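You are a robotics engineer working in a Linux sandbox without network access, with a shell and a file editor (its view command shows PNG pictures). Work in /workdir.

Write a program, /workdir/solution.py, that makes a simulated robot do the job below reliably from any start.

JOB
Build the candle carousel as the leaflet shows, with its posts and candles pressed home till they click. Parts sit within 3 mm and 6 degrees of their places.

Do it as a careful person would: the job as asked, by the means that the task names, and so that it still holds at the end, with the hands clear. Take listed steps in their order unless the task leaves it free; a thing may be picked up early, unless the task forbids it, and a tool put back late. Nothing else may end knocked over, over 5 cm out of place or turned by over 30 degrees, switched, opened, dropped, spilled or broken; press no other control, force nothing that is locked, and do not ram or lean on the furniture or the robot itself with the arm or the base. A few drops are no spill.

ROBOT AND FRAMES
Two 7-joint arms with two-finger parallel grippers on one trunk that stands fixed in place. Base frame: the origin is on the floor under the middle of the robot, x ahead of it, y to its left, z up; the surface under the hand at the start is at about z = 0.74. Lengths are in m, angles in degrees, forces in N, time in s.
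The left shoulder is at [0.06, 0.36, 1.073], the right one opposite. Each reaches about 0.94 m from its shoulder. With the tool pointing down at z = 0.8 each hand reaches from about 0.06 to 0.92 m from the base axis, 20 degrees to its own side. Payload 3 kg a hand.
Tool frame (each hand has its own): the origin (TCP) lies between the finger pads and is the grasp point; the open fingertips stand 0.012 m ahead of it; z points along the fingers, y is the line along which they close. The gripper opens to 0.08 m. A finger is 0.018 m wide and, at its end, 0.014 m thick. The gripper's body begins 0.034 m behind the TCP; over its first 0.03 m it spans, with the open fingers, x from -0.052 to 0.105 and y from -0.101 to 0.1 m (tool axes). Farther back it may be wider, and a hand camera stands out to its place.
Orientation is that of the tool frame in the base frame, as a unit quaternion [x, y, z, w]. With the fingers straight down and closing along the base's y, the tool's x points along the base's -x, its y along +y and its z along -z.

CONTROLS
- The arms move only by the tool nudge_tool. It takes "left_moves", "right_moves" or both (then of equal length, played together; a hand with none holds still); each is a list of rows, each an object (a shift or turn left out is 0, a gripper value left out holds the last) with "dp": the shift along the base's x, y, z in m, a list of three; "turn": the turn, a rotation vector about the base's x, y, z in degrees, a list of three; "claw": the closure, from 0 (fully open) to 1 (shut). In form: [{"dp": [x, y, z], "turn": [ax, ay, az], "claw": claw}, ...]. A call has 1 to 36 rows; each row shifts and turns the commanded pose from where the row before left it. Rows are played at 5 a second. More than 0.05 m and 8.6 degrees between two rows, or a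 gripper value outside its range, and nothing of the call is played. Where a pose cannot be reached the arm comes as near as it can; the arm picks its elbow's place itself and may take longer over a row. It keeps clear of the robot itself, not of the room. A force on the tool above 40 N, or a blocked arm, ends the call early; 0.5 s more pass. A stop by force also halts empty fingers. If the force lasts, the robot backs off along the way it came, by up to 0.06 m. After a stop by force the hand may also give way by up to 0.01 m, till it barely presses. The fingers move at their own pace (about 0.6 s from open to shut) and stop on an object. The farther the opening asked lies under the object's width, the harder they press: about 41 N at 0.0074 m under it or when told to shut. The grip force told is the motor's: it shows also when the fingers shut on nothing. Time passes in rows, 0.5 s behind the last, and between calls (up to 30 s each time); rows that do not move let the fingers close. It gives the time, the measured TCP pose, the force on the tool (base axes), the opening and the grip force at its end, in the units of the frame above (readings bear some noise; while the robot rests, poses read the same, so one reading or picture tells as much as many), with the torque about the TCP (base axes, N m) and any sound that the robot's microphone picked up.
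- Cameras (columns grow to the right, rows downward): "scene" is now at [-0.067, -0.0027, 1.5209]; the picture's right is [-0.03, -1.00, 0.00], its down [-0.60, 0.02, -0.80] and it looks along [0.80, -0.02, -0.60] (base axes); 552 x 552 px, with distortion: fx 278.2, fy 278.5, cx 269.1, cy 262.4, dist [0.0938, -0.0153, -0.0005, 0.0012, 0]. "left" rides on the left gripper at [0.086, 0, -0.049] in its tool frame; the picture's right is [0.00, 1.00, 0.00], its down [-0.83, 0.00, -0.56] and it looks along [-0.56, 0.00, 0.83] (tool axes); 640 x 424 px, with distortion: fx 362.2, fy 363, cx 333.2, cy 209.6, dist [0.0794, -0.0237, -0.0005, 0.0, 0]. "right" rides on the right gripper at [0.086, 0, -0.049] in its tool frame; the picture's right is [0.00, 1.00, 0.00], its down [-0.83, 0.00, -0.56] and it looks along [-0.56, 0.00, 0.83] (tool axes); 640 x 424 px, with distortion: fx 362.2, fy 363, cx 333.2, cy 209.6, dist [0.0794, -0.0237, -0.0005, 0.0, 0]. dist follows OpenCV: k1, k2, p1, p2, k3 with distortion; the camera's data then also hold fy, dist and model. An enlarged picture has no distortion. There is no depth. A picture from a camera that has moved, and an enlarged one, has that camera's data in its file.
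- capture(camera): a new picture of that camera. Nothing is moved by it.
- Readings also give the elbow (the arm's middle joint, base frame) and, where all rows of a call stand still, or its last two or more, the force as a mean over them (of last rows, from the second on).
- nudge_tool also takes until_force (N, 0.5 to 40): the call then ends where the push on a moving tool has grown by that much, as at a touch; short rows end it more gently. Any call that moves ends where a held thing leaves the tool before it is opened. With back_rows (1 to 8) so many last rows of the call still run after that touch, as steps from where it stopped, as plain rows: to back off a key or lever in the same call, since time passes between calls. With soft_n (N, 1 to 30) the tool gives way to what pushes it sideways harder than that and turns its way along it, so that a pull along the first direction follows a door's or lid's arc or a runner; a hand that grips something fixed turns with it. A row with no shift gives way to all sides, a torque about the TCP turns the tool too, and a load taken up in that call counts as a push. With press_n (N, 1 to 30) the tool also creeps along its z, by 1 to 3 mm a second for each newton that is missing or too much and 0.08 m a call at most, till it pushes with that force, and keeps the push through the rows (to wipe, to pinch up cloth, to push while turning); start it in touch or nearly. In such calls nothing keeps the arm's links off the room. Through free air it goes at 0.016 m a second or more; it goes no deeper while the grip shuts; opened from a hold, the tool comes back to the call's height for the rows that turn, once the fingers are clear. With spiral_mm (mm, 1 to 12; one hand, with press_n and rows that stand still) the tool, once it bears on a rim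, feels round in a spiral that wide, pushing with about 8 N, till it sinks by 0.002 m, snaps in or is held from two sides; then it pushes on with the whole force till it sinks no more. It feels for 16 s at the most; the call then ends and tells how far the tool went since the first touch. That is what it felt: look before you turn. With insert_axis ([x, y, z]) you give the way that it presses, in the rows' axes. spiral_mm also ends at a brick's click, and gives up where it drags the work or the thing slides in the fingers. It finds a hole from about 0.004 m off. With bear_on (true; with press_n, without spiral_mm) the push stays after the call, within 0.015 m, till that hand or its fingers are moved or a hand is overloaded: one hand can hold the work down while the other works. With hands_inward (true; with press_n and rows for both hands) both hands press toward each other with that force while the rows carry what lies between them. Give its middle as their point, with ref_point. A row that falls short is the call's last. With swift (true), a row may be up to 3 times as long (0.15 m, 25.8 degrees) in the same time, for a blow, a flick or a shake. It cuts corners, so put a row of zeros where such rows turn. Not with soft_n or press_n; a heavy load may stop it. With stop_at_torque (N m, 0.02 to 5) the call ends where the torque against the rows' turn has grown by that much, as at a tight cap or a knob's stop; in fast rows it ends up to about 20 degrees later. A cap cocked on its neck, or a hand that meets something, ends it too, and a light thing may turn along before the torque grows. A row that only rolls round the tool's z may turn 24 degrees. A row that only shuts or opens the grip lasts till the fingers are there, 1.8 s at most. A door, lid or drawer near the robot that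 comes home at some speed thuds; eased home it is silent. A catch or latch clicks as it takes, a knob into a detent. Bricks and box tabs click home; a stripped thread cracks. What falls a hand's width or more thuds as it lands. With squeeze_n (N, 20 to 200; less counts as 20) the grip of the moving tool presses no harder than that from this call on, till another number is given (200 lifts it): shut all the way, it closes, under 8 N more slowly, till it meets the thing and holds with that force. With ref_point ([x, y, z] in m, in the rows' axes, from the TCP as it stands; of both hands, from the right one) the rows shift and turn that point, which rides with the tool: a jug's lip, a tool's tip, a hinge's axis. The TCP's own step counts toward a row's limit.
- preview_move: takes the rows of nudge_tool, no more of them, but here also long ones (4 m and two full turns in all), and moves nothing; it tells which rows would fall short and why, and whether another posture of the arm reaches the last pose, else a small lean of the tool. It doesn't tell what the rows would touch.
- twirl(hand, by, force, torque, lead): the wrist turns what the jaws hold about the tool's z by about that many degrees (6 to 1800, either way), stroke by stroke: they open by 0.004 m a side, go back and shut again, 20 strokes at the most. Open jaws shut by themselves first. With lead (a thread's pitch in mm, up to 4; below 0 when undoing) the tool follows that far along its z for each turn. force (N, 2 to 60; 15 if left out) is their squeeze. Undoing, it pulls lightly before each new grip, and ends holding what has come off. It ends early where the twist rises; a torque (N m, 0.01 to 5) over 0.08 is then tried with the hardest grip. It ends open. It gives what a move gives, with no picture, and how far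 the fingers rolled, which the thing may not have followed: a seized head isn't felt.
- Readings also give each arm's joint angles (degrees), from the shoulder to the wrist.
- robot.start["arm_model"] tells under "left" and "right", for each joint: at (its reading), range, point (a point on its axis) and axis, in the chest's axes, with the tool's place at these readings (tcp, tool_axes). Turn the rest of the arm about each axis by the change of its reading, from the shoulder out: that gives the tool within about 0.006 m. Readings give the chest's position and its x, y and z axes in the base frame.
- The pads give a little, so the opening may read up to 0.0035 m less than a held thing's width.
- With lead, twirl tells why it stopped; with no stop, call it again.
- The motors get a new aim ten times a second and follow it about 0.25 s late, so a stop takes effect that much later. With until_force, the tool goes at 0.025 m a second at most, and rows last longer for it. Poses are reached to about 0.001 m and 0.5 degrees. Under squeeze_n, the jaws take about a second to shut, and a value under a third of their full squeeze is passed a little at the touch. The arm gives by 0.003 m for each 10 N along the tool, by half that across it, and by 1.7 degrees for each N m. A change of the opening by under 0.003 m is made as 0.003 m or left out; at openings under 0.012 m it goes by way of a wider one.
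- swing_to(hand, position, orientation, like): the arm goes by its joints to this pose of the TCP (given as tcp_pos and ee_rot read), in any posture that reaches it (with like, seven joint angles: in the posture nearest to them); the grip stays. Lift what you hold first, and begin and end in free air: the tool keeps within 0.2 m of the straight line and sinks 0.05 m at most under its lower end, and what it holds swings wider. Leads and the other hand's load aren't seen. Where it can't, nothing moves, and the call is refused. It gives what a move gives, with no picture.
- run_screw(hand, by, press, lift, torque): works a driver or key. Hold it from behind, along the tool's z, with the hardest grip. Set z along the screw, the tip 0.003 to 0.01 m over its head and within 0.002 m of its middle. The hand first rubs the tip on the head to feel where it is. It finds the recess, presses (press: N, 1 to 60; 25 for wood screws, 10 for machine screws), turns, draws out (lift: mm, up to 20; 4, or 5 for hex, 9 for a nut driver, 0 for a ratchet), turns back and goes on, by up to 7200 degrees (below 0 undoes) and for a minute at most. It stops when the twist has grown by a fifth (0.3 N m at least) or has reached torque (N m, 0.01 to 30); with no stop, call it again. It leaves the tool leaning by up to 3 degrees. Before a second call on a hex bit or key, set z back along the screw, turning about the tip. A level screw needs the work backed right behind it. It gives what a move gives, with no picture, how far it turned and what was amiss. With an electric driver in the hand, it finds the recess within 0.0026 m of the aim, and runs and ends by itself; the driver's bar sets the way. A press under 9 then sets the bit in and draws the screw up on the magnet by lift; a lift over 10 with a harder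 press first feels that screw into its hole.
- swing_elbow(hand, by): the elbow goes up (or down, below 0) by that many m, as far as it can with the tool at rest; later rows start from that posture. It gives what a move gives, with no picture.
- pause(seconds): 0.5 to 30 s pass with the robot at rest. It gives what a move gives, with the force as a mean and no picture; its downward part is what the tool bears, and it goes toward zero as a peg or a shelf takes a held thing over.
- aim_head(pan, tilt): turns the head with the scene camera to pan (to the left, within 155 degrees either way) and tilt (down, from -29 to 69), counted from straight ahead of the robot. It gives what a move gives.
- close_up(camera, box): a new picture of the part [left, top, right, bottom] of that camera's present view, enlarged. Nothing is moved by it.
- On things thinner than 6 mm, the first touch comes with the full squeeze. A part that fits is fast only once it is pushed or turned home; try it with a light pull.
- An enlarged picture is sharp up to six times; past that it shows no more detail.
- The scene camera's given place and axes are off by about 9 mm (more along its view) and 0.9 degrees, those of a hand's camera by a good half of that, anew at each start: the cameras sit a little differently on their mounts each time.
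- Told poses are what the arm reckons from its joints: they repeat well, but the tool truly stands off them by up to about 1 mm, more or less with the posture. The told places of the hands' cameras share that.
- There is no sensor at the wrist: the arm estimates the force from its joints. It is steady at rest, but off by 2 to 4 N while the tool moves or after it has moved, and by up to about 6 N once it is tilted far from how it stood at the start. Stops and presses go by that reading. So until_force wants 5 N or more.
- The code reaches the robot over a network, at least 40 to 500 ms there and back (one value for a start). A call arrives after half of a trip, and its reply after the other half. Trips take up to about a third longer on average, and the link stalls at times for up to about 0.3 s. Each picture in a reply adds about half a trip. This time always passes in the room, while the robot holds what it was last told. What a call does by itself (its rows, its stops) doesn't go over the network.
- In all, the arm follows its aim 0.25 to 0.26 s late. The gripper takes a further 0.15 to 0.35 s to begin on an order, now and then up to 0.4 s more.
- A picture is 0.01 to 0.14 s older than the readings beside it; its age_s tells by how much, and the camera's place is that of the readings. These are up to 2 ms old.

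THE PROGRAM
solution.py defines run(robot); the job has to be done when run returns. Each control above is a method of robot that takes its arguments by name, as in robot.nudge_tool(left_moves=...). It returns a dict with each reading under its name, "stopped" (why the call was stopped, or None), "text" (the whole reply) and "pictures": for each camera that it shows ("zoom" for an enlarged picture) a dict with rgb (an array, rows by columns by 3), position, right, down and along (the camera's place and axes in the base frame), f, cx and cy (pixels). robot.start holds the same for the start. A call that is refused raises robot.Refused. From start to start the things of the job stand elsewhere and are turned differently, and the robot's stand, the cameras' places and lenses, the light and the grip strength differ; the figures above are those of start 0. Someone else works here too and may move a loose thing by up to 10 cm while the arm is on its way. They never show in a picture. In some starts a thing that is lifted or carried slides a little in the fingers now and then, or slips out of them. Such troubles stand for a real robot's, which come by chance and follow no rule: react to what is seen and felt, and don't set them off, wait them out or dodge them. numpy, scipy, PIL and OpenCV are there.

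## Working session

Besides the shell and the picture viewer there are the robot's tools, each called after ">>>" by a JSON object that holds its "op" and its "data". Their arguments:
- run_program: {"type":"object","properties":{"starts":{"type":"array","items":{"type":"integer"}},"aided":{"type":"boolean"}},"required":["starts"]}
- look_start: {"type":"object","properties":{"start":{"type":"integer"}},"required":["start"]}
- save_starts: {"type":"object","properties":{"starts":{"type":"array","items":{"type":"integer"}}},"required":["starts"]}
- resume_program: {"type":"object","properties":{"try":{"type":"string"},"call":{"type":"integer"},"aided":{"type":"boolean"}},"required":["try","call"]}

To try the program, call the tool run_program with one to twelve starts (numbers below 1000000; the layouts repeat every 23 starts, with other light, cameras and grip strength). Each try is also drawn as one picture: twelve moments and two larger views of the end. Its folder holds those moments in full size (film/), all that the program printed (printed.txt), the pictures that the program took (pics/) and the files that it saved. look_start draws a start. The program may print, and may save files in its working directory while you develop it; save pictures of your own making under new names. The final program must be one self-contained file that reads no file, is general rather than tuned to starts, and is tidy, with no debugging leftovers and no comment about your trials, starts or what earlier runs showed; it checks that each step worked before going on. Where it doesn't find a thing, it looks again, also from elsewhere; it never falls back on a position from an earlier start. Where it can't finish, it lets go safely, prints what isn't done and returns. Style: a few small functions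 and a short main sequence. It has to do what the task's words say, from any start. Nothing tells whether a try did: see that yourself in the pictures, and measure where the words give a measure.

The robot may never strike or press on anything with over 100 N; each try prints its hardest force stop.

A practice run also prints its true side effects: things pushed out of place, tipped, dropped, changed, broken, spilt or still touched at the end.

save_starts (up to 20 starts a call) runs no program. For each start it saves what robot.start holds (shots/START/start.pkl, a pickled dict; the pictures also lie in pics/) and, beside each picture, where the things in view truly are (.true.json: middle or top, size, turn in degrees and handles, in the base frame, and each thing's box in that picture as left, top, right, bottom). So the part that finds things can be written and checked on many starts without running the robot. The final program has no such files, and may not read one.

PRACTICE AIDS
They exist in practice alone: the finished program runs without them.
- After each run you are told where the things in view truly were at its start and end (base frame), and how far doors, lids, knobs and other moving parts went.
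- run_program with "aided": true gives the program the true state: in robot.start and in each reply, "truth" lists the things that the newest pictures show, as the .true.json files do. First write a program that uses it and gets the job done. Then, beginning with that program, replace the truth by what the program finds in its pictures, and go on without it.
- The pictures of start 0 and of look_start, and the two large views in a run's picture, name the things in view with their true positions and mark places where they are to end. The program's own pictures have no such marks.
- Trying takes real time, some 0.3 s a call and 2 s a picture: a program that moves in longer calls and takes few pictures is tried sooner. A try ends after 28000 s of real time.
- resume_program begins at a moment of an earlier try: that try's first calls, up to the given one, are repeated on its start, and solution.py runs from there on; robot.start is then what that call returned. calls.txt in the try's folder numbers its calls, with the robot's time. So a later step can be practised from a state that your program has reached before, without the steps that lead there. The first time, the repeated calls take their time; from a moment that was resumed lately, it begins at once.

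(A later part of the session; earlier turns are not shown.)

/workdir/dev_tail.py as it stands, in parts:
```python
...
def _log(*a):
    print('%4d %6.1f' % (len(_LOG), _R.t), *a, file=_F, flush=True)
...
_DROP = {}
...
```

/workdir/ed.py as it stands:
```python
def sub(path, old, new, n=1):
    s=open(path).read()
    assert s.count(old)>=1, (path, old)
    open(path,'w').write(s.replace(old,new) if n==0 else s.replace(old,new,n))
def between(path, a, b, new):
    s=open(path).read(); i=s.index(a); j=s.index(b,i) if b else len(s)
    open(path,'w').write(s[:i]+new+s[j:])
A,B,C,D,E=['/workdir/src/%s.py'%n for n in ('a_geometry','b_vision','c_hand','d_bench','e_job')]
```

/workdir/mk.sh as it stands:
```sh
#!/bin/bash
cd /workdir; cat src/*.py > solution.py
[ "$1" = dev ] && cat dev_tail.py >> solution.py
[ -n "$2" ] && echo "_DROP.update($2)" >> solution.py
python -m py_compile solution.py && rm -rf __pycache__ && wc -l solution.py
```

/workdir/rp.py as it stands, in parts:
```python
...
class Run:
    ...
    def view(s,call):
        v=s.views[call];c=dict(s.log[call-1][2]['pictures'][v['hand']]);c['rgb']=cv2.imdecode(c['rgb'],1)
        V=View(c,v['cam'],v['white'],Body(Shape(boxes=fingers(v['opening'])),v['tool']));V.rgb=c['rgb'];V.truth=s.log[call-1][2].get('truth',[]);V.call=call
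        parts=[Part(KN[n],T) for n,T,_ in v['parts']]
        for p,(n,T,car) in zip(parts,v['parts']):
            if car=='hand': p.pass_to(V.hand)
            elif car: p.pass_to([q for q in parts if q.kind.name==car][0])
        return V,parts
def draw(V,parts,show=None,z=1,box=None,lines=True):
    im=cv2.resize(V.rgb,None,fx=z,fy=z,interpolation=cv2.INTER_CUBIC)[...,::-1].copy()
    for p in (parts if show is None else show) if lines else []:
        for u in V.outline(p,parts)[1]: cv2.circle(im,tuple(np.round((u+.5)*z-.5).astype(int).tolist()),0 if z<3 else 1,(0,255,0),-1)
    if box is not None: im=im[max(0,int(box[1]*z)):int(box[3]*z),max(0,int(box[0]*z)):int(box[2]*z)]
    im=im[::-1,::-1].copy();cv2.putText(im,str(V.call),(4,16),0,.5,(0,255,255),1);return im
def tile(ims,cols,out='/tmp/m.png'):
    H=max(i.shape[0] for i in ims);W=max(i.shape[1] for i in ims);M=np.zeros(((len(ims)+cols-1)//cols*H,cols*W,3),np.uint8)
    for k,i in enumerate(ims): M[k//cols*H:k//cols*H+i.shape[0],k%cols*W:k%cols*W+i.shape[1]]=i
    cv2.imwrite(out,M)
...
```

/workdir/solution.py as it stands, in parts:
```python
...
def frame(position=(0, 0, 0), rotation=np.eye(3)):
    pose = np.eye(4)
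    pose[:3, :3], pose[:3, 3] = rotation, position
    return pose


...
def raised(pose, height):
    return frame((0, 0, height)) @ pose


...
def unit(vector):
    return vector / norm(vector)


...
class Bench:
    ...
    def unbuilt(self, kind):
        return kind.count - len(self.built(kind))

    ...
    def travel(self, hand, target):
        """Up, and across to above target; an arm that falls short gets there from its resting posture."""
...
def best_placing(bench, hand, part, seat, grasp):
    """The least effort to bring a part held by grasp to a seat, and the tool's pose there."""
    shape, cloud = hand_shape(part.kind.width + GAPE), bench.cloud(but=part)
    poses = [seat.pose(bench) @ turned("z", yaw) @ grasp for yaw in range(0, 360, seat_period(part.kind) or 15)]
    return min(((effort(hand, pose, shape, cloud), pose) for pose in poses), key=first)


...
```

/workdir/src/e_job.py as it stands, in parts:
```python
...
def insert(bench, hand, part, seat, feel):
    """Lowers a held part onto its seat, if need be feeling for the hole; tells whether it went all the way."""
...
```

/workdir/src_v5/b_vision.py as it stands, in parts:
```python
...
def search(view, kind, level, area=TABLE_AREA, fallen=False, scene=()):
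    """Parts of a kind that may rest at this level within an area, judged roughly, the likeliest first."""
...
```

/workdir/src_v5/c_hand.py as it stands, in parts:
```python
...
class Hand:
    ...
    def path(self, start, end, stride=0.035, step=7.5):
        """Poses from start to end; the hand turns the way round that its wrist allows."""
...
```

```bash
cd /workdir && python ev.py 035_start92 035_start93 035_start94 035_start95 035_start96 035_start97 035_start98 035_start99 035_start100 035_start101 035_start102 035_start103 | cut -c1-170
```

```text
== 035_start92
522 END cpu 168
== 035_start93
268 inserted False [ 0.9 0. 11.9] lean 0.3 spin 0
294 ** SLID turned post [-8.5 0.1 7.3] tilt 0->16 z 942 w 15.7
299 ** SLID turned post [-0.2 0.4 0. ] tilt 16->5 z 966 w 15.7
310 ** SLID turned post [ 0.7 -0.9 0.8] tilt 5->1 z 907 w 15.7
546 ** FELL vane wheel [ 2. -1.1 -104. ] now [ 784. -234. 769.] tilt 0
546 TROUBLE in put the right hand was stopped on its way
602 END cpu 180
== 035_start94
149 ** SLID wooden fir [0. 2.1 0.8] tilt 0->0 z 947 w 19.7
172 ** SLID wooden fir [ 1.4 -1.9 1.3] tilt 0->0 z 946 w 19.7
305 ** SLID turned post [ 0.2 -2.2 0.1] tilt 0->0 z 908 w 15.7
534 END cpu 167
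== 035_start95
279 inserted False [ 0.6 0.3 12.4] lean 0.2 spin 0
535 END cpu 177
== 035_start96
398 ** SLID slim candle [ 0.1 -0.1 0.3] tilt 1->10 z 1080 w 14.1
401 ** SLID slim candle [ 0. -0.6 -0.7] tilt 10->0 z 936 w 14.1
517 END cpu 162
== 035_start97
511 END cpu 160
== 035_start98
407 inserted False [-0. -0.1 9.3] lean 0.2 spin 0
547 END cpu 168
== 035_start99
119 TROUBLE in measure_held the turntable slipped out
152 ** FELL carousel base [ -0.2 0.3 -38.8] now [602. -5. 758.] tilt 0
349 ** MOVED top cross [47. 11. 0.] now [708. 370. 758.] tilt 0
350 ** MOVED top cross [6. 2. 0.] now [714. 372. 758.] tilt 0
351 TROUBLE in fetch the cross is not where it was
387 ** FELL top cross [ 11.4 45.9 -174.7] now [661. 202. 758.] tilt 0
387 TROUBLE in put the left hand was stopped on its way
627 END cpu 230
== 035_start100
99 ** MOVED carousel base [95. 13. 0.] now [877. 71. 758.] tilt 0
101 TROUBLE in fetch the base is not where it was
426 inserted False [ 0.2 -0. 9.8] lean 0.4 spin 0
568 END cpu 176
== 035_start101
511 END cpu 160
== 035_start102
527 END cpu 170
== 035_start103
226 inserted False [ 0.2 0.3 12.4] lean 0.3 spin 0
523 ** SLID vane wheel [-0.3 -0.9 2.7] tilt 0->0 z 968 w 22.7
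545 END cpu 170
```

View /workdir/runs/035_start99/film.png

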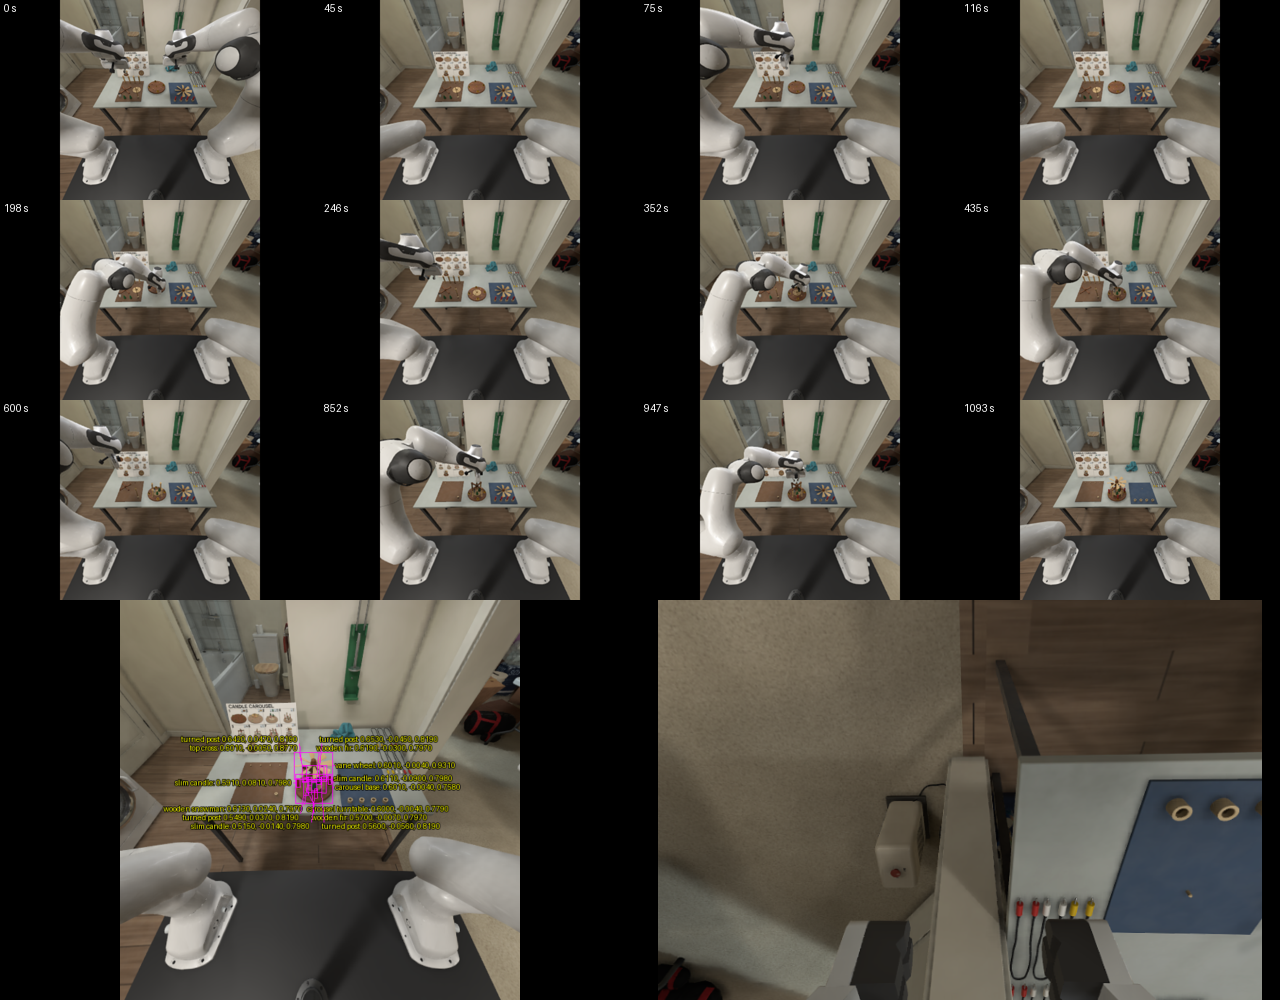

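```bash
cd /workdir && ls runs/035_start99/film | head -20; python - <<'E'
import cv2,glob,numpy as np
ims=[]
for s in range(92,104):
    f=sorted(glob.glob(f'/workdir/runs/035_start{s}/film.png'))[0]
    im=cv2.imread(f)[600:1000,120:520]; cv2.putText(im,str(s%23),(5,25),0,.8,(0,255,255),2); ims.append(im)
cv2.imwrite('/tmp/m.png',np.vstack([np.hstack(ims[i:i+4]) for i in (0,4,8)]))
E
```

```text
00_0s.png
01_45s.png
02_75s.png
03_116s.png
04_198s.png
05_246s.png
06_352s.png
07_435s.png
08_600s.png
09_852s.png
10_947s.png
11_1093s.png
```

View /tmp/m.png

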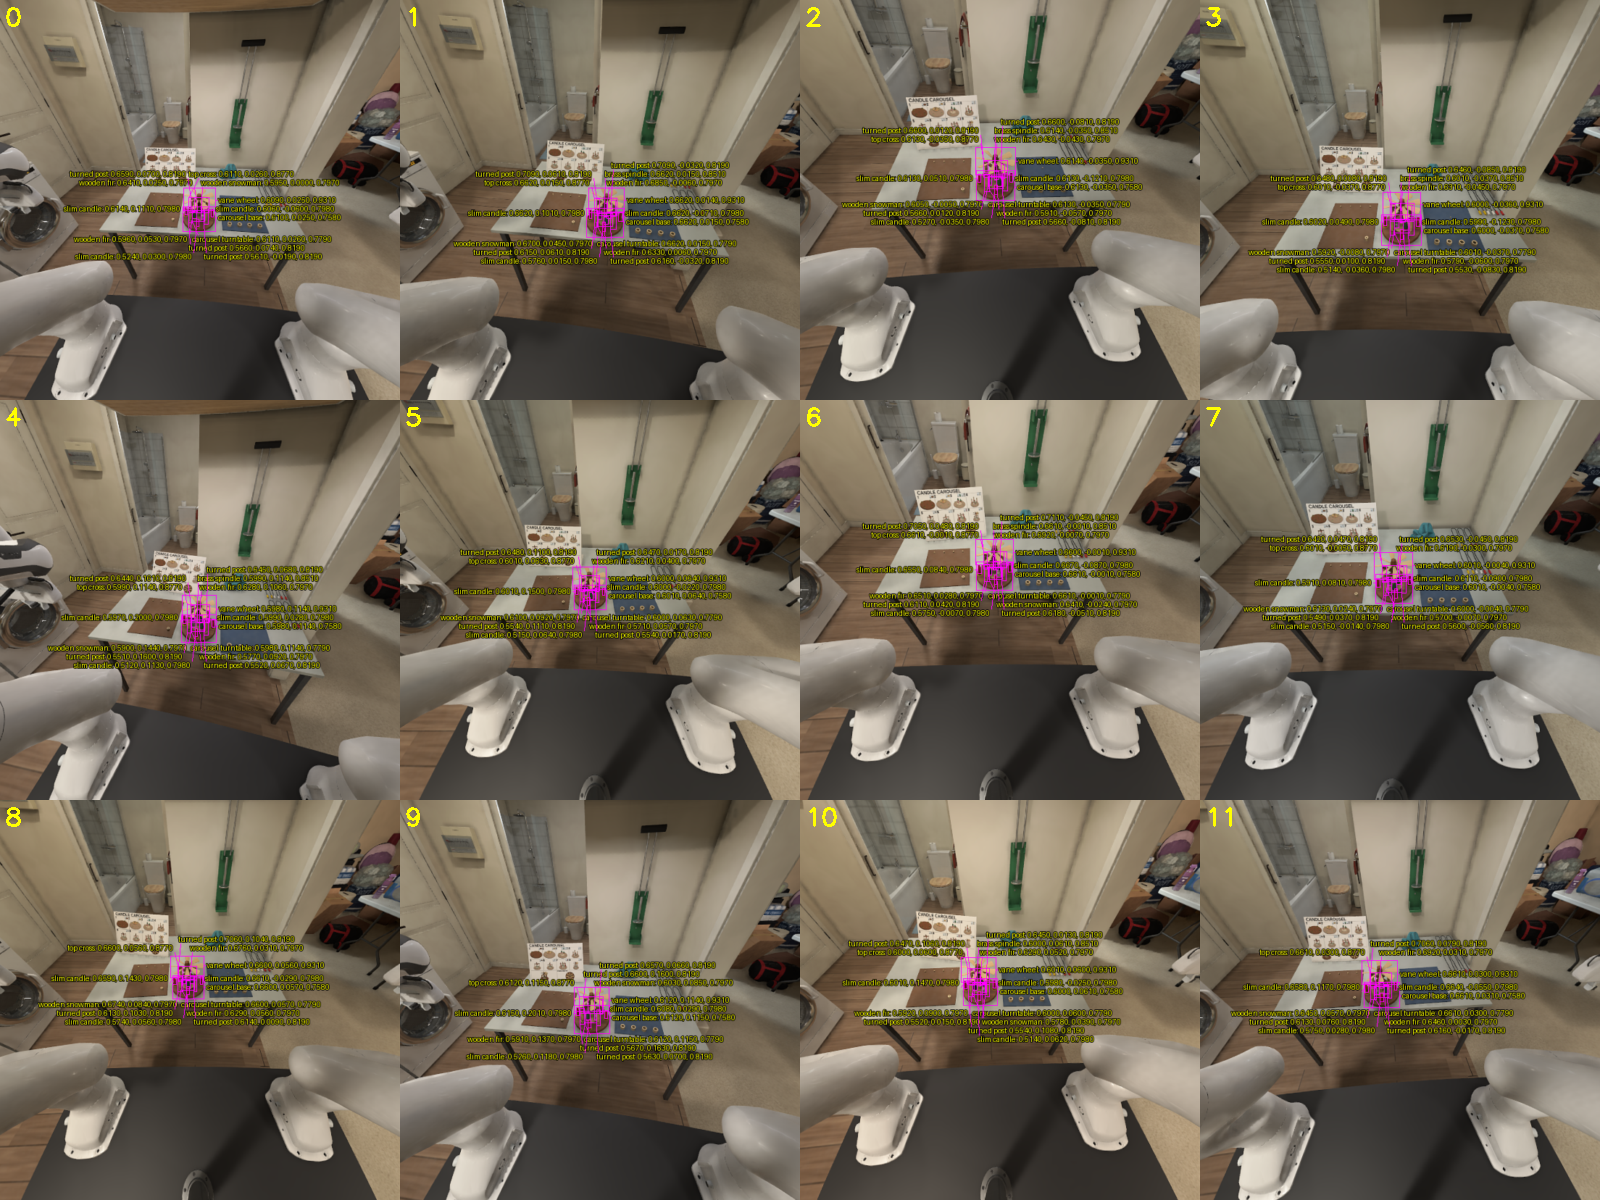

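```bash
cd /workdir && rm -rf src_v5 && cp -r src src_v5 && ./mk.sh && cp solution.py solution_clean_v5.py && cat > /tmp/e3.py <<'E'
from ed import *
between('/workdir/dev_tail.py',"    if _DROP.get(part.kind.name, 0) > 0:","        _log('DROPPING'","""    if _DROP.get(part.kind.name, 0) > 0 and not hasattr(part, 'dropped') and bench.unbuilt(part.kind) <= _DROP[part.kind.name]:
        _DROP[part.kind.name] -= 1; part.dropped = True
        rng = np.random.default_rng(int(abs(_R.start['left_tcp_pos'][0] * 1e4 + len(_LOG))))
        goal = raised(best_placing(bench, hand, part, seat, inv(part.local))[1], part.kind.mouths[0] + 0.02)
        back = unit((hand.pose - goal)[:3, 3] * (1, 1, 0)) * rng.uniform(0, 0.04)
        bench.travel(hand, frame(back) @ goal)
""")
E
PYTHONPATH=/workdir python /tmp/e3.py && ./mk.sh dev "{'post':2,'spindle':1,'candle':3}"
```

```text
1402 solution.py
1497 solution.py
```

>>> {"op": "run_program", "data": {"starts": [115,116,117,119,120,122], "aided": true}}

```text
start 115: the program ran to its end; ended at 1863 s after 960 calls; force stops 0; side effects: none; picture: runs/036_start115/film.png
truly, at the start (base frame, m): carousel base middle [0.657, 0.024, 0.758], turned 178.0 degrees; carousel turntable middle [0.665, 0.208, 0.761], turned -90.0 degrees; wooden snowman middle [0.565, 0.39, 0.773], turned -90.0 degrees; wooden fir middle [0.755, 0.207, 0.773], turned 174.0 degrees; wooden fir middle [0.599, 0.311, 0.773], turned 51.0 degrees; top cross middle [0.69, 0.35, 0.758], turned -90.0 degrees; brass spindle middle [0.578, 0.192, 0.821], turned -90.0 degrees; vane wheel middle [0.763, -0.315, 0.769], turned 12.0 degrees; turned post middle [0.815, 0.38, 0.804], turned -90.0 degrees; turned post middle [0.815, 0.32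, 0.804], turned -90.0 degrees; turned post middle [0.815, 0.26, 0.804], turned -90.0 degrees; turned post middle [0.815, 0.2, 0.804], turned -90.0 degrees; slim candle middle [0.565, -0.17, 0.781], turned -90.0 degrees; slim candle middle [0.565, -0.23, 0.781], turned -90.0 degrees; slim candle middle [0.565, -0.29, 0.781], turned -90.0 degrees; slim candle middle [0.565, -0.35, 0.781], turned -90.0 degrees
truly, at the end (base frame, m): carousel base middle [0.61, 0.025, 0.758], turned 178.0 degrees; carousel turntable middle [0.61, 0.024, 0.779], turned -32.0 degrees; wooden snowman middle [0.596, 0.051, 0.797], turned -151.0 degrees; wooden fir middle [0.641, 0.023, 0.797], turned 127.0 degrees; wooden fir middle [0.594, -0.002, 0.797], turned -22.0 degrees; top cross middle [0.61, 0.025, 0.877], turned -92.0 degrees; brass spindle middle [0.61, 0.024, 0.851], turned -40.0 degrees; vane wheel middle [0.61, 0.025, 0.931], turned 43.0 degrees; turned post middle [0.565, 0.073, 0.819], turned -15.0 degrees; turned post middle [0.562, -0.021, 0.819], turned -167.0 degrees; turned post middle [0.655, -0.024, 0.819], turned 115.0 degrees; turned post middle [0.658, 0.07, 0.819], turned -67.0 degrees; slim candle middle [0.607, -0.061, 0.798], turned 111.0 degrees; slim candle middle [0.524, 0.027, 0.798], turned 144.0 degrees; slim candle middle [0.613, 0.111, 0.798], turned -141.0 degrees
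Setback: dropped on purpose.
Setback: dropped on purpose.
Setback: dropped on purpose.
Setback: the spindle is not where it was.
Setback: the right hand was stopped on its way.
Setback: dropped on purpose.
Setback: dropped on purpose.
The carousel is built.

start 116: the program ran to its end; ended at 1857 s after 1059 calls; force stops 0; side effects: none; picture: runs/036_start116/film.png
truly, at the start (base frame, m): carousel base middle [0.77, 0.015, 0.758], turned -90.0 degrees; carousel turntable middle [0.733, 0.202, 0.761], turned -7.0 degrees; wooden snowman middle [0.705, 0.286, 0.773], turned -149.0 degrees; wooden fir middle [0.811, 0.331, 0.773], turned -89.0 degrees; wooden fir middle [0.825, 0.388, 0.773], turned 71.0 degrees; top cross middle [0.721, 0.384, 0.758], turned 93.0 degrees; brass spindle middle [0.628, 0.192, 0.821], turned -90.0 degrees; vane wheel middle [0.783, -0.233, 0.769], turned -61.0 degrees; turned post middle [0.865, 0.38, 0.804], turned -90.0 degrees; turned post middle [0.865, 0.32, 0.804], turned -90.0 degrees; turned post middle [0.865, 0.26, 0.804], turned -90.0 degrees; turned post middle [0.865, 0.2, 0.804], turned -90.0 degrees; slim candle middle [0.615, -0.17, 0.781], turned -90.0 degrees; slim candle middle [0.615, -0.23, 0.781], turned -90.0 degrees; slim candle middle [0.615, -0.29, 0.781], turned -90.0 degrees; slim candle middle [0.615, -0.35, 0.781], turned -90.0 degrees
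truly, at the end (base frame, m): carousel base middle [0.661, 0.014, 0.758], turned -90.0 degrees; carousel turntable middle [0.661, 0.014, 0.779], turned -77.0 degrees; wooden snowman middle [0.67, 0.042, 0.799], turned -180.0 degrees; wooden fir middle [0.682, -0.01, 0.796], turned -121.0 degrees; wooden fir middle [0.593, -0.012, 0.771], turned -78.0 degrees; top cross middle [0.661, 0.015, 0.877], turned 90.0 degrees; brass spindle middle [0.667, -0.019, 0.771], turned -148.0 degrees; vane wheel middle [0.783, -0.233, 0.769], turned -61.0 degrees; turned post middle [0.614, -0.033, 0.819], turned -163.0 degrees; turned post middle [0.707, -0.033, 0.819], turned -162.0 degrees; turned post middle [0.708, 0.061, 0.819], turned 119.0 degrees; turned post middle [0.614, 0.061, 0.819], turned -26.0 degrees; slim candle middle [0.615, -0.17, 0.781], turned -90.0 degrees; slim candle middle [0.615, -0.23, 0.781], turned -90.0 degrees; slim candle middle [0.615, -0.29, 0.781], turned -90.0 degrees; slim candle middle [0.615, -0.35, 0.781], turned -90.0 degrees
Setback: dropped on purpose.
Setback: dropped on purpose.
Setback: dropped on purpose.
Setback: no hand can bring a fir to its seat.
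Setback: no hand can bring a fir to its seat.
Setback: no hand can bring a fir to its seat.
Setback: no hand can bring a fir to its seat.
Setback: no hand can bring a fir to its seat.
Setback: no hand can bring a fir to its seat.
Setback: no hand can bring a fir to its seat.
Setback: no hand can bring a fir to its seat.
Setback: no hand can bring a fir to its seat.
Setback: no hand can bring a fir to its seat.
Setback: no hand can bring a fir to its seat.
Setback: no hand can bring a fir to its seat.
Not in place: 1 x fir, 1 x spindle, 4 x candle, 1 x vane wheel.

start 117: the program ran to its end; ended at 1968 s after 1081 calls; force stops 0; side effects: none; picture: runs/036_start117/film.png
truly, at the start (base frame, m): carousel base middle [0.72, -0.035, 0.758], turned -90.0 degrees; carousel turntable middle [0.679, 0.157, 0.761], turned 36.0 degrees; wooden snowman middle [0.599, 0.34, 0.773], turned -114.0 degrees; wooden fir middle [0.578, 0.278, 0.773], turned 1.0 degrees; wooden fir middle [0.585, 0.179, 0.773], turned 90.0 degrees; top cross middle [0.703, 0.325, 0.758], turned 9.0 degrees; brass spindle middle [0.578, 0.142, 0.821], turned -90.0 degrees; vane wheel middle [0.736, -0.283, 0.769], turned -167.0 degrees; turned post middle [0.815, 0.33, 0.804], turned -90.0 degrees; turned post middle [0.815, 0.27, 0.804], turned -90.0 degrees; turned post middle [0.815, 0.21, 0.804], turned -90.0 degrees; turned post middle [0.815, 0.15, 0.804], turned -90.0 degrees; slim candle middle [0.557, -0.219, 0.781], turned -91.0 degrees; slim candle middle [0.555, -0.278, 0.781], turned -91.0 degrees; slim candle middle [0.554, -0.338, 0.781], turned -91.0 degrees; slim candle middle [0.553, -0.398, 0.781], turned -91.0 degrees
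truly, at the end (base frame, m): carousel base middle [0.612, -0.037, 0.758], turned -90.0 degrees; carousel turntable middle [0.611, -0.036, 0.78], turned 74.0 degrees; wooden snowman middle [0.603, -0.003, 0.794], turned -159.0 degrees; wooden fir middle [0.635, 0.012, 0.773], turned -130.0 degrees; wooden fir middle [0.582, -0.004, 0.777], turned 129.0 degrees; top cross middle [0.612, -0.037, 0.877], turned 0.0 degrees; brass spindle middle [0.612, -0.018, 0.848], turned -107.0 degrees; vane wheel middle [0.736, -0.283, 0.769], turned -167.0 degrees; turned post middle [0.658, -0.083, 0.819], turned -90.0 degrees; turned post middle [0.565, -0.083, 0.819], turned 180.0 degrees; turned post middle [0.659, 0.01, 0.819], turned 165.0 degrees; turned post middle [0.565, 0.01, 0.819], turned -1.0 degrees; slim candle middle [0.557, -0.219, 0.781], turned -91.0 degrees; slim candle middle [0.555, -0.278, 0.781], turned -91.0 degrees; slim candle middle [0.554, -0.338, 0.781], turned -91.0 degrees; slim candle middle [0.553, -0.398, 0.781], turned -91.0 degrees
Setback: dropped on purpose.
Setback: dropped on purpose.
Setback: dropped on purpose.
Setback: no hand can bring a fir to its seat.
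Setback: no hand can bring a fir to its seat.
Setback: no hand can bring a fir to its seat.
Setback: no hand can bring a fir to its seat.
Setback: no hand can bring a fir to its seat.
Setback: no hand can bring a fir to its seat.
Setback: no hand can bring a fir to its seat.
Setback: no hand can bring a fir to its seat.
Setback: no hand can bring a fir to its seat.
Setback: no hand can bring a fir to its seat.
Setback: no hand can bring a fir to its seat.
Setback: no hand can bring a fir to its seat.
Not in place: 1 x fir, 1 x spindle, 4 x candle, 1 x vane wheel.

start 119: the program ran to its end; ended at 2341 s after 1015 calls; force stops 0; side effects: carousel post0 on the floor; picture: runs/036_start119/film.png
truly, at the start (base frame, m): carousel base middle [0.69, 0.114, 0.758], turned -89.0 degrees; carousel turntable middle [0.696, 0.298, 0.761], turned -20.0 degrees; wooden snowman middle [0.534, 0.487, 0.773], turned -89.0 degrees; wooden fir middle [0.555, 0.444, 0.773], turned -126.0 degrees; wooden fir middle [0.551, 0.385, 0.773], turned 88.0 degrees; top cross middle [0.66, 0.449, 0.758], turned -89.0 degrees; brass spindle middle [0.549, 0.289, 0.821], turned -89.0 degrees; vane wheel middle [0.688, -0.204, 0.769], turned 86.0 degrees; turned post middle [0.784, 0.48, 0.804], turned -89.0 degrees; turned post middle [0.785, 0.42, 0.804], turned -89.0 degrees; turned post middle [0.786, 0.36, 0.804], turned -89.0 degrees; turned post middle [0.786, 0.3, 0.804], turned -89.0 degrees; slim candle middle [0.495, -0.07, 0.781], turned -87.0 degrees; slim candle middle [0.498, -0.13, 0.781], turned -87.0 degrees; slim candle middle [0.501, -0.19, 0.781], turned -87.0 degrees; slim candle middle [0.503, -0.25, 0.781], turned -87.0 degrees
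truly, at the end (base frame, m): carousel base middle [0.599, 0.113, 0.758], turned -90.0 degrees; carousel turntable middle [0.599, 0.113, 0.779], turned -91.0 degrees; wooden snowman middle [0.568, 0.113, 0.797], turned -106.0 degrees; wooden fir middle [0.614, 0.086, 0.797], turned -126.0 degrees; wooden fir middle [0.615, 0.139, 0.797], turned -78.0 degrees; top cross middle [0.66, 0.449, 0.758], turned -89.0 degrees; brass spindle middle [0.549, 0.29, 0.821], turned -89.0 degrees; vane wheel middle [0.688, -0.204, 0.769], turned 86.0 degrees; turned post middle [0.247, 0.179, 0.012], turned 77.0 degrees; turned post middle [0.552, 0.066, 0.819], turned -90.0 degrees; turned post middle [0.646, 0.066, 0.819], turned -105.0 degrees; turned post middle [0.646, 0.159, 0.819], turned -150.0 degrees; slim candle middle [0.495, -0.07, 0.781], turned -87.0 degrees; slim candle middle [0.498, -0.13, 0.781], turned -87.0 degrees; slim candle middle [0.501, -0.19, 0.781], turned -87.0 degrees; slim candle middle [0.503, -0.25, 0.781], turned -87.0 degrees
Setback: dropped on purpose.
Setback: dropped on purpose.
Setback: no hand can bring a post to its seat.
Setback: no hand can bring a post to its seat.
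Setback: no hand can bring a post to its seat.
Setback: no hand can bring a post to its seat.
Setback: no hand can bring a post to its seat.
Setback: no hand can bring a post to its seat.
Setback: no hand can bring a post to its seat.
Setback: no hand can bring a post to its seat.
Setback: no hand can bring a post to its seat.
Setback: no hand can bring a post to its seat.
Setback: no hand can bring a post to its seat.
Setback: no hand can bring a post to its seat.
Not in place: 1 x post, 1 x cross, 1 x spindle, 4 x candle, 1 x vane wheel.

start 120: the program ran to its end; ended at 1680 s after 945 calls; force stops 0; side effects: none; picture: runs/036_start120/film.png
truly, at the start (base frame, m): carousel base middle [0.67, 0.065, 0.758], turned -90.0 degrees; carousel turntable middle [0.627, 0.252, 0.761], turned -86.0 degrees; wooden snowman middle [0.558, 0.394, 0.773], turned -90.0 degrees; wooden fir middle [0.725, 0.444, 0.773], turned 88.0 degrees; wooden fir middle [0.523, 0.303, 0.773], turned -86.0 degrees; top cross middle [0.642, 0.396, 0.758], turned -86.0 degrees; brass spindle middle [0.541, 0.23, 0.821], turned -86.0 degrees; vane wheel middle [0.673, -0.175, 0.769], turned 78.0 degrees; turned post middle [0.764, 0.434, 0.804], turned -86.0 degrees; turned post middle [0.769, 0.375, 0.804], turned -86.0 degrees; turned post middle [0.773, 0.315, 0.804], turned -86.0 degrees; turned post middle [0.777, 0.255, 0.804], turned -86.0 degrees; slim candle middle [0.501, -0.137, 0.781], turned -85.0 degrees; slim candle middle [0.506, -0.197, 0.781], turned -85.0 degrees; slim candle middle [0.512, -0.256, 0.781], turned -85.0 degrees; slim candle middle [0.518, -0.316, 0.781], turned -85.0 degrees
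truly, at the end (base frame, m): carousel base middle [0.6, 0.078, 0.758], turned -91.0 degrees; carousel turntable middle [0.6, 0.078, 0.779], turned -144.0 degrees; wooden snowman middle [0.588, 0.05, 0.797], turned 149.0 degrees; wooden fir middle [0.543, 0.081, 0.775], turned 127.0 degrees; wooden fir middle [0.632, 0.082, 0.797], turned -139.0 degrees; top cross middle [0.642, 0.396, 0.758], turned -86.0 degrees; brass spindle middle [0.541, 0.231, 0.821], turned -86.0 degrees; vane wheel middle [0.673, -0.175, 0.769], turned 78.0 degrees; turned post middle [0.646, 0.031, 0.819], turned -101.0 degrees; turned post middle [0.553, 0.032, 0.819], turned -162.0 degrees; turned post middle [0.62, 0.148, 0.771], turned -72.0 degrees; turned post middle [0.554, 0.126, 0.819], turned -58.0 degrees; slim candle middle [0.501, -0.137, 0.781], turned -85.0 degrees; slim candle middle [0.506, -0.197, 0.781], turned -85.0 degrees; slim candle middle [0.512, -0.256, 0.781], turned -85.0 degrees; slim candle middle [0.518, -0.316, 0.781], turned -85.0 degrees
Setback: the base is not where it was.
Setback: dropped on purpose.
Setback: dropped on purpose.
Setback: no hand can bring a fir to its seat.
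Setback: no hand can bring a fir to its seat.
Setback: no hand can bring a fir to its seat.
Setback: no hand can bring a fir to its seat.
Setback: no hand can bring a fir to its seat.
Setback: no hand can bring a fir to its seat.
Setback: no hand can bring a fir to its seat.
Setback: no hand can bring a fir to its seat.
Setback: no hand can bring a fir to its seat.
Setback: no hand can bring a fir to its seat.
Setback: no hand can bring a fir to its seat.
Setback: no hand can bring a fir to its seat.
Not in place: 1 x fir, 1 x post, 1 x cross, 1 x spindle, 4 x candle, 1 x vane wheel.

start 122: the program ran to its end; ended at 1749 s after 939 calls; force stops 0; side effects: none; picture: runs/036_start122/film.png
truly, at the start (base frame, m): carousel base middle [0.709, 0.001, 0.758], turned -80.0 degrees; carousel turntable middle [0.663, 0.232, 0.761], turned -169.0 degrees; wooden snowman middle [0.567, 0.395, 0.773], turned -144.0 degrees; wooden fir middle [0.536, 0.337, 0.773], turned -90.0 degrees; wooden fir middle [0.536, 0.275, 0.773], turned -90.0 degrees; top cross middle [0.661, 0.359, 0.758], turned -90.0 degrees; brass spindle middle [0.549, 0.201, 0.821], turned -90.0 degrees; vane wheel middle [0.639, -0.306, 0.769], turned -98.0 degrees; turned post middle [0.786, 0.39, 0.804], turned -90.0 degrees; turned post middle [0.786, 0.33, 0.804], turned -90.0 degrees; turned post middle [0.786, 0.27, 0.804], turned -90.0 degrees; turned post middle [0.787, 0.21, 0.804], turned -90.0 degrees; slim candle middle [0.503, -0.195, 0.781], turned -90.0 degrees; slim candle middle [0.503, -0.255, 0.781], turned -90.0 degrees; slim candle middle [0.503, -0.315, 0.781], turned -90.0 degrees; slim candle middle [0.502, -0.375, 0.781], turned -90.0 degrees
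truly, at the end (base frame, m): carousel base middle [0.604, -0.01, 0.758], turned -86.0 degrees; carousel turntable middle [0.603, -0.01, 0.779], turned 123.0 degrees; wooden snowman middle [0.63, 0.007, 0.797], turned 71.0 degrees; wooden fir middle [0.605, -0.04, 0.797], turned 153.0 degrees; wooden fir middle [0.576, 0.004, 0.797], turned -41.0 degrees; top cross middle [0.661, 0.359, 0.758], turned -90.0 degrees; brass spindle middle [0.549, 0.201, 0.821], turned -90.0 degrees; vane wheel middle [0.639, -0.306, 0.769], turned -98.0 degrees; turned post middle [0.653, -0.053, 0.819], turned -161.0 degrees; turned post middle [0.56, -0.06, 0.819], turned -161.0 degrees; turned post middle [0.534, 0.13, 0.75], turned 125.0 degrees; turned post middle [0.554, 0.034, 0.819], turned -131.0 degrees; slim candle middle [0.503, -0.195, 0.781], turned -90.0 degrees; slim candle middle [0.503, -0.255, 0.781], turned -90.0 degrees; slim candle middle [0.503, -0.315, 0.781], turned -90.0 degrees; slim candle middle [0.502, -0.375, 0.781], turned -90.0 degrees
Setback: the base is not where it was.
Setback: dropped on purpose.
Setback: no hand can bring a post to its seat.
Setback: no hand can bring a post to its seat.
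Setback: no hand can bring a post to its seat.
Setback: no hand can bring a post to its seat.
Setback: no hand can bring a post to its seat.
Setback: no hand can bring a post to its seat.
Setback: no hand can bring a post to its seat.
Setback: no hand can bring a post to its seat.
Setback: no hand can bring a post to its seat.
Setback: no hand can bring a post to its seat.
Setback: no hand can bring a post to its seat.
Setback: no hand can bring a post to its seat.
Setback: no hand can bring a post to its seat.
Not in place: 1 x post, 1 x cross, 1 x spindle, 4 x candle, 1 x vane wheel.
```

```bash
cd /workdir && python ev.py 036_start115 036_start116 036_start117 036_start119 036_start120 036_start122 | grep -v "no hand can" | cut -c1-150; python - <<'E'
import sys,glob,os; sys.path.insert(0,'/workdir')
from rp import *
ims=[]
for s in (116,117,119,120,122):
    R=Run(f'036_start{s}'); cs=list(R.views)[-4:]
    c=cs[0]; V,parts=R.view(c); ims.append(draw(V,parts))
tile(ims,2)
E
```

```text
== 036_start115
266 ** FELL turned post [ -0.4 -0.3 -126.2] now [664. -4. 819.] tilt 1
268 TROUBLE in build_in dropped on purpose
335 ** FELL turned post [ 85.5 10.7 -145.9] now [753. 88. 760.] tilt 102
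336 ** MOVED turned post [ 7. -12. -1.] now [760. 76. 759.] tilt 102
337 TROUBLE in build_in dropped on purpose
365 DETOUR True left post tool to [564.3 370.2 756.2] lean 160.0 spin -60
375 ** SLID turned post [-0.2 -1.8 -1. ] tilt 102->90 z 936 w 14.8
378 ** FELL turned post [ 0.2 0.4 -5.1] now [559. 380. 756.] tilt 90
415 ** SLID turned post [-0.3 -0.9 -0.9] tilt 90->45 z 974 w 14.9
426 ** SLID turned post [-0.4 1.2 0.2] tilt 45->1 z 960 w 14.9
474 ** SLID brass spindle [ 0.5 -0.4 0.1] tilt 5->0 z 988 w 14.9
475 ** FELL brass spindle [ -1.6 -4.5 -119.5] now [610. 24. 869.] tilt 5
477 TROUBLE in build_in dropped on purpose
533 TROUBLE in fetch the spindle is not where it was
592 ** FELL top cross [ 0.2 -1. -134.3] now [609. 23. 877.] tilt 0
601 inserted False [-0.7 -0.7 96.4] lean 0.1 spin -0
615 ** FELL top cross [ 0.6 -0.1 -8.5] now [610. 25. 878.] tilt 1
615 ** SLID brass spindle [ 1.1 -0.8 0.7] tilt 5->2 z 893 w 15.8
624 ** SLID brass spindle [-2.3 0.9 -0.1] tilt 2->1 z 893 w 15.8
670 ** FELL slim candle [ -0.3 0.6 -95. ] now [ 564. -350. 781.] tilt 0
670 TROUBLE in build_in the right hand was stopped on its way
736 ** FELL slim candle [ -44.7 42.6 -239.4] now [566. 148. 747.] tilt 90
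738 TROUBLE in build_in dropped on purpose
808 ** SLID slim candle [0.3 0.9 0.4] tilt 90->1 z 989 w 12.1
809 ** FELL slim candle [ 9.6 -41.6 -227.8] now [617. -99. 761.] tilt 108
811 TROUBLE in build_in dropped on purpose
838 DETOUR True right candle tool to [ 662.1 -180.5 761.2] lean 160.0 spin 120
848 ** SLID slim candle [-0.1 -0.4 0.8] tilt 108->91 z 891 w 12.7
887 ** SLID slim candle [-0. 0.2 -0.3] tilt 90->49 z 979 w 12.4
898 ** SLID slim candle [ 0.1 -0.1 0.2] tilt 49->0 z 939 w 12.7
939 inserted False [ 0.4 0.1 17.8] lean 0.2 spin -0
948 ** MOVED brass spindle [ 0. -1. -18.] now [610. 25. 851.] tilt 0
960 END cpu 804
== 036_start116
127 ** SLID carousel turntable [-0.2 0.9 4.1] tilt 0->0 z 795 w 20.8
281 ** MOVED turned post [ 25. 113. 0.] now [639. 80. 819.] tilt 0
283 TROUBLE in build_in dropped on purpose
291 ** FELL turned post [ 124.7 -407.6 -203.2] now [614. -33. 819.] tilt 0
337 inserted False [-0. 0.7 11.5] lean 0.3 spin -0
366 ** FELL turned post [ 36.7 88.2 -196.3] now [664. 158. 763.] tilt 99
368 TROUBLE in build_in dropped on purpose
405 ** SLID turned post [ 0.3 0.5 -0.5] tilt 99->41 z 974 w 14.9
416 ** SLID turned post [ 0.4 -0.1 0.1] tilt 41->0 z 908 w 14.9
467 ** FELL brass spindle [ 31. -54.1 -67.3] now [691. -31. 921.] tilt 67
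468 ** MOVED wooden fir [-38. -18. -26.] now [593. -12. 771.] tilt 110
468 ** MOVED brass spindle [ -24. 12. -150.] now [667. -19. 771.] tilt 93
469 TROUBLE in build_in dropped on purpose
1059 END cpu 617
== 036_start117
254 inserted False [ 0.4 -1. 12. ] lean 0.4 spin 0
283 ** FELL turned post [ -1.1 0.1 -127.1] now [584. 24. 819.] tilt 0
285 TROUBLE in build_in dropped on purpose
349 ** FELL turned post [ 76.3 20.9 -189.9] now [651. 34. 769.] tilt 92
351 TROUBLE in build_in dropped on purpose
378 DETOUR True left post tool to [582.2 251.8 765.2] lean 180.0 spin 60
387 ** MOVED turned post [ 0. 0. 162.] now [651. 34. 931.] tilt 92
388 ** MOVED turned post [-93. 177. 0.] now [558. 211. 931.] tilt 90
389 ** MOVED turned post [ 1. 0. -108.] now [559. 211. 823.] tilt 90
390 ** MOVED turned post [ 0. 0. -67.] now [559. 211. 756.] tilt 90
428 ** SLID turned post [-0.1 0.1 0.5] tilt 90->35 z 971 w 15.0
439 ** SLID turned post [ 0.9 -0.5 -0.4] tilt 35->0 z 956 w 15.0
485 ** SLID brass spindle [-0.1 1.3 0.3] tilt 5->0 z 990 w 15.0
486 ** MOVED wooden fir [ -6. 58. -24.] now [635. 12. 773.] tilt 117
486 ** MOVED wooden fir [ -8. 55. -20.] now [582. -4. 777.] tilt 106
486 ** FELL brass spindle [ 2.5 -2.8 -142.4] now [612. -18. 848.] tilt 2
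486 ** MOVED wooden snowman [-1. 5. -3.] now [603. -3. 794.] tilt 6
488 TROUBLE in build_in dropped on purpose
1081 END cpu 844
== 036_start119
275 ** MOVED turned post [-60. 129. -53.] now [492. 195. 766.] tilt 96
276 ** MOVED turned post [ 1. -2. -5.] now [493. 193. 761.] tilt 103
277 TROUBLE in build_in dropped on purpose
284 ** FELL turned post [ 51.4 -406.9 -201.9] now [552. 66. 819.] tilt 0
327 CHOOSE False left post tool to [558.1 161.1 846.8] lean 134.9 spin -165 left hand would fall short: row 5, 6 (row 5: joint 5 at its end (1 is at t
342 ** SLID turned post [1.2 0.3 1.2] tilt 103->0 z 913 w 14.8
343 ** FELL turned post [ -2. -4.1 -93.8] now [517. 174. 819.] tilt 1
344 ** MOVED turned post [-81. 22. -71.] now [436. 196. 748.] tilt 93
345 ** MOVED turned post [-190. -21. -734.] now [246. 175. 14.] tilt 88
345 TROUBLE in build_in dropped on purpose
346 ** MOVED turned post [ 1. 4. -2.] now [247. 179. 12.] tilt 90
1015 END cpu 2432
== 036_start120
89 ** MOVED carousel base [-70. 13. 0.] now [600. 78. 758.] tilt 0
91 TROUBLE in fetch the base is not where it was
210 ** MOVED wooden fir [-4. -5. 3.] now [581. 100. 800.] tilt 6
211 ** FELL wooden snowman [1.7 1.3 3.4] now [587. 51. 797.] tilt 0
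277 ** FELL turned post [ 70.8 28.4 -176.5] now [632. 158. 769.] tilt 92
279 TROUBLE in build_in dropped on purpose
350 ** SLID turned post [0.8 0.4 0.1] tilt 93->1 z 938 w 15.0
351 ** FELL turned post [ -33.9 -6. -167.1] now [620. 150. 771.] tilt 90
351 ** MOVED wooden fir [-41. -22. -22.] now [542. 82. 775.] tilt 115
353 TROUBLE in build_in dropped on purpose
945 END cpu 511
== 036_start122
107 TROUBLE in locate_work the base is not where it was
297 ** FELL turned post [ -17.8 89.1 -194.3] now [540. 126. 751.] tilt 90
298 ** MOVED turned post [-5. 3. -1.] now [535. 129. 750.] tilt 90
299 TROUBLE in build_in dropped on purpose
939 END cpu 432
```

View /tmp/m.png

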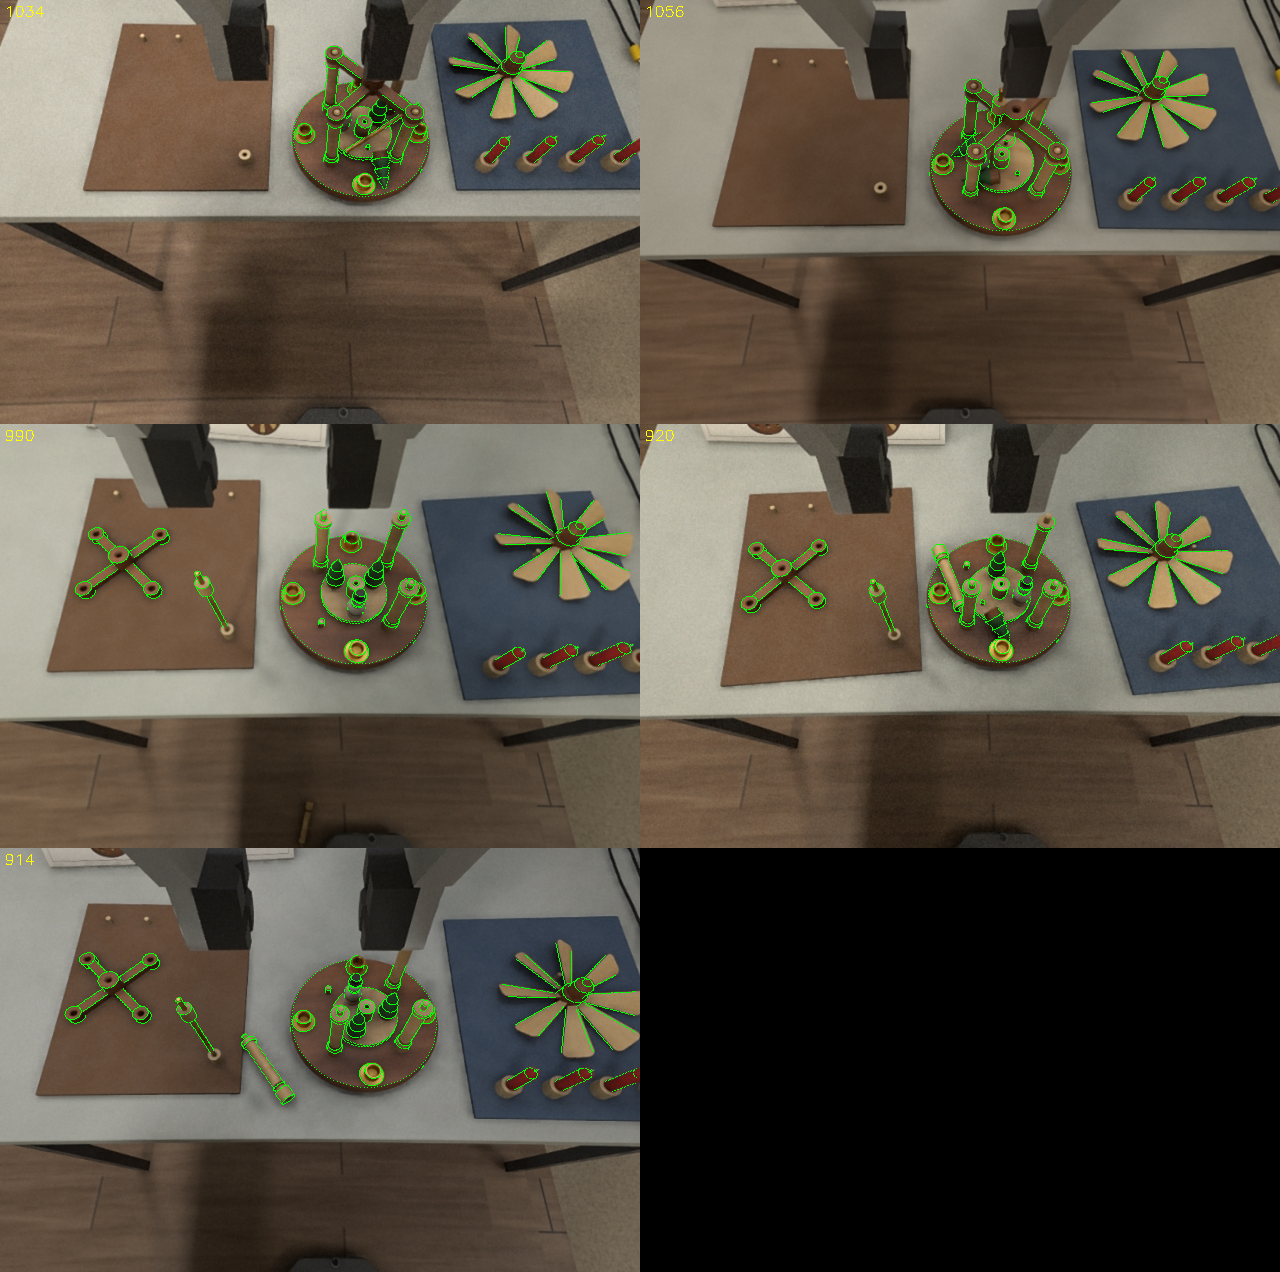

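```bash
cd /workdir && cat > /tmp/sl2.py <<'E'
import glob,re,collections,os
import numpy as np
n=collections.Counter();runs=0
for d in sorted(glob.glob('/workdir/runs/0[23]*')):
    if not os.path.exists(d+'/log.txt'): continue
    kind=None;held=False;base=None;lastpos=None
    for l in open(d+'/log.txt'):
        m=re.search(r'(CHOOSE|DETOUR) True \w+ (vane wheel|\w+)',l)
        if m: kind=m[2]; goal=np.array(re.search(r'to \[([^\]]*)\]',l)[1].split(),float)
        if 'fetched' in l and kind: n[kind]+=1;t0=float(l.split()[1]);c0=int(l.split()[0]);held=True;src=np.array(re.search(r'\[([^\]]*)\]',l)[1].split(),float)
        if 'DROPPING' in l: held=False
        if held and ('left the tool' in l or 'slipped out' in l):
            m=re.search(r'\] \[([^\]]*)\]',l)
            p=np.array(m[1].split(','),float)*1e3 if m else None
            print(os.path.basename(d),kind,'+%d %.1fs'%(int(l.split()[0])-c0,float(l.split()[1])-t0),'' if p is None else 'from start %.0f, to goal %.0f mm, z %.0f'%(np.hypot(*(p-src)[:2]),np.hypot(*(p-goal)[:2]),p[2]));held=False
print(n,sum(n.values()))
E
python /tmp/sl2.py
```

```text
028_start28 turntable +1 1.8s from start 1, to goal 188 mm, z 890
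028_start29 candle +1 1.3s from start 0, to goal 334 mm, z 899
028_start47 post +2 4.3s from start 348, to goal 134 mm, z 976
029_start52 post +2 3.6s from start 228, to goal 172 mm, z 972
029_start53 snowman +2 6.3s from start 384, to goal 1 mm, z 946
029_start53 spindle +1 1.3s from start 9, to goal 217 mm, z 989
029_start53 candle +1 1.4s from start 0, to goal 170 mm, z 924
029_start53 candle +1 1.3s from start 1, to goal 315 mm, z 898
029_start53 candle +1 1.3s from start 0, to goal 300 mm, z 898
029_start57 snowman +2 4.5s from start 321, to goal 1 mm, z 943
031_start73 vane wheel +1 1.4s from start 1, to goal 327 mm, z 911
031_start74 snowman +2 5.6s from start 305, to goal 0 mm, z 946
031_start74 post +2 5.3s from start 221, to goal 84 mm, z 1000
031_start74 post +1 1.9s from start 89, to goal 222 mm, z 961
033_start74 cross +1 1.6s from start 1, to goal 335 mm, z 922
033_start74 cross +1 1.5s from start 1, to goal 331 mm, z 903
035_start93 vane wheel +1 1.8s from start 0, to goal 275 mm, z 886
035_start99 turntable +2 4.4s from start 247, to goal 2 mm, z 948
035_start99 cross +2 3.5s from start 225, to goal 169 mm, z 945
036_start115 candle +1 1.6s from start 0, to goal 381 mm, z 897
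Counter({'post': 203, 'candle': 173, 'fir': 95, 'snowman': 55, 'cross': 47, 'turntable': 47, 'spindle': 45, 'vane wheel': 44}) 709
```

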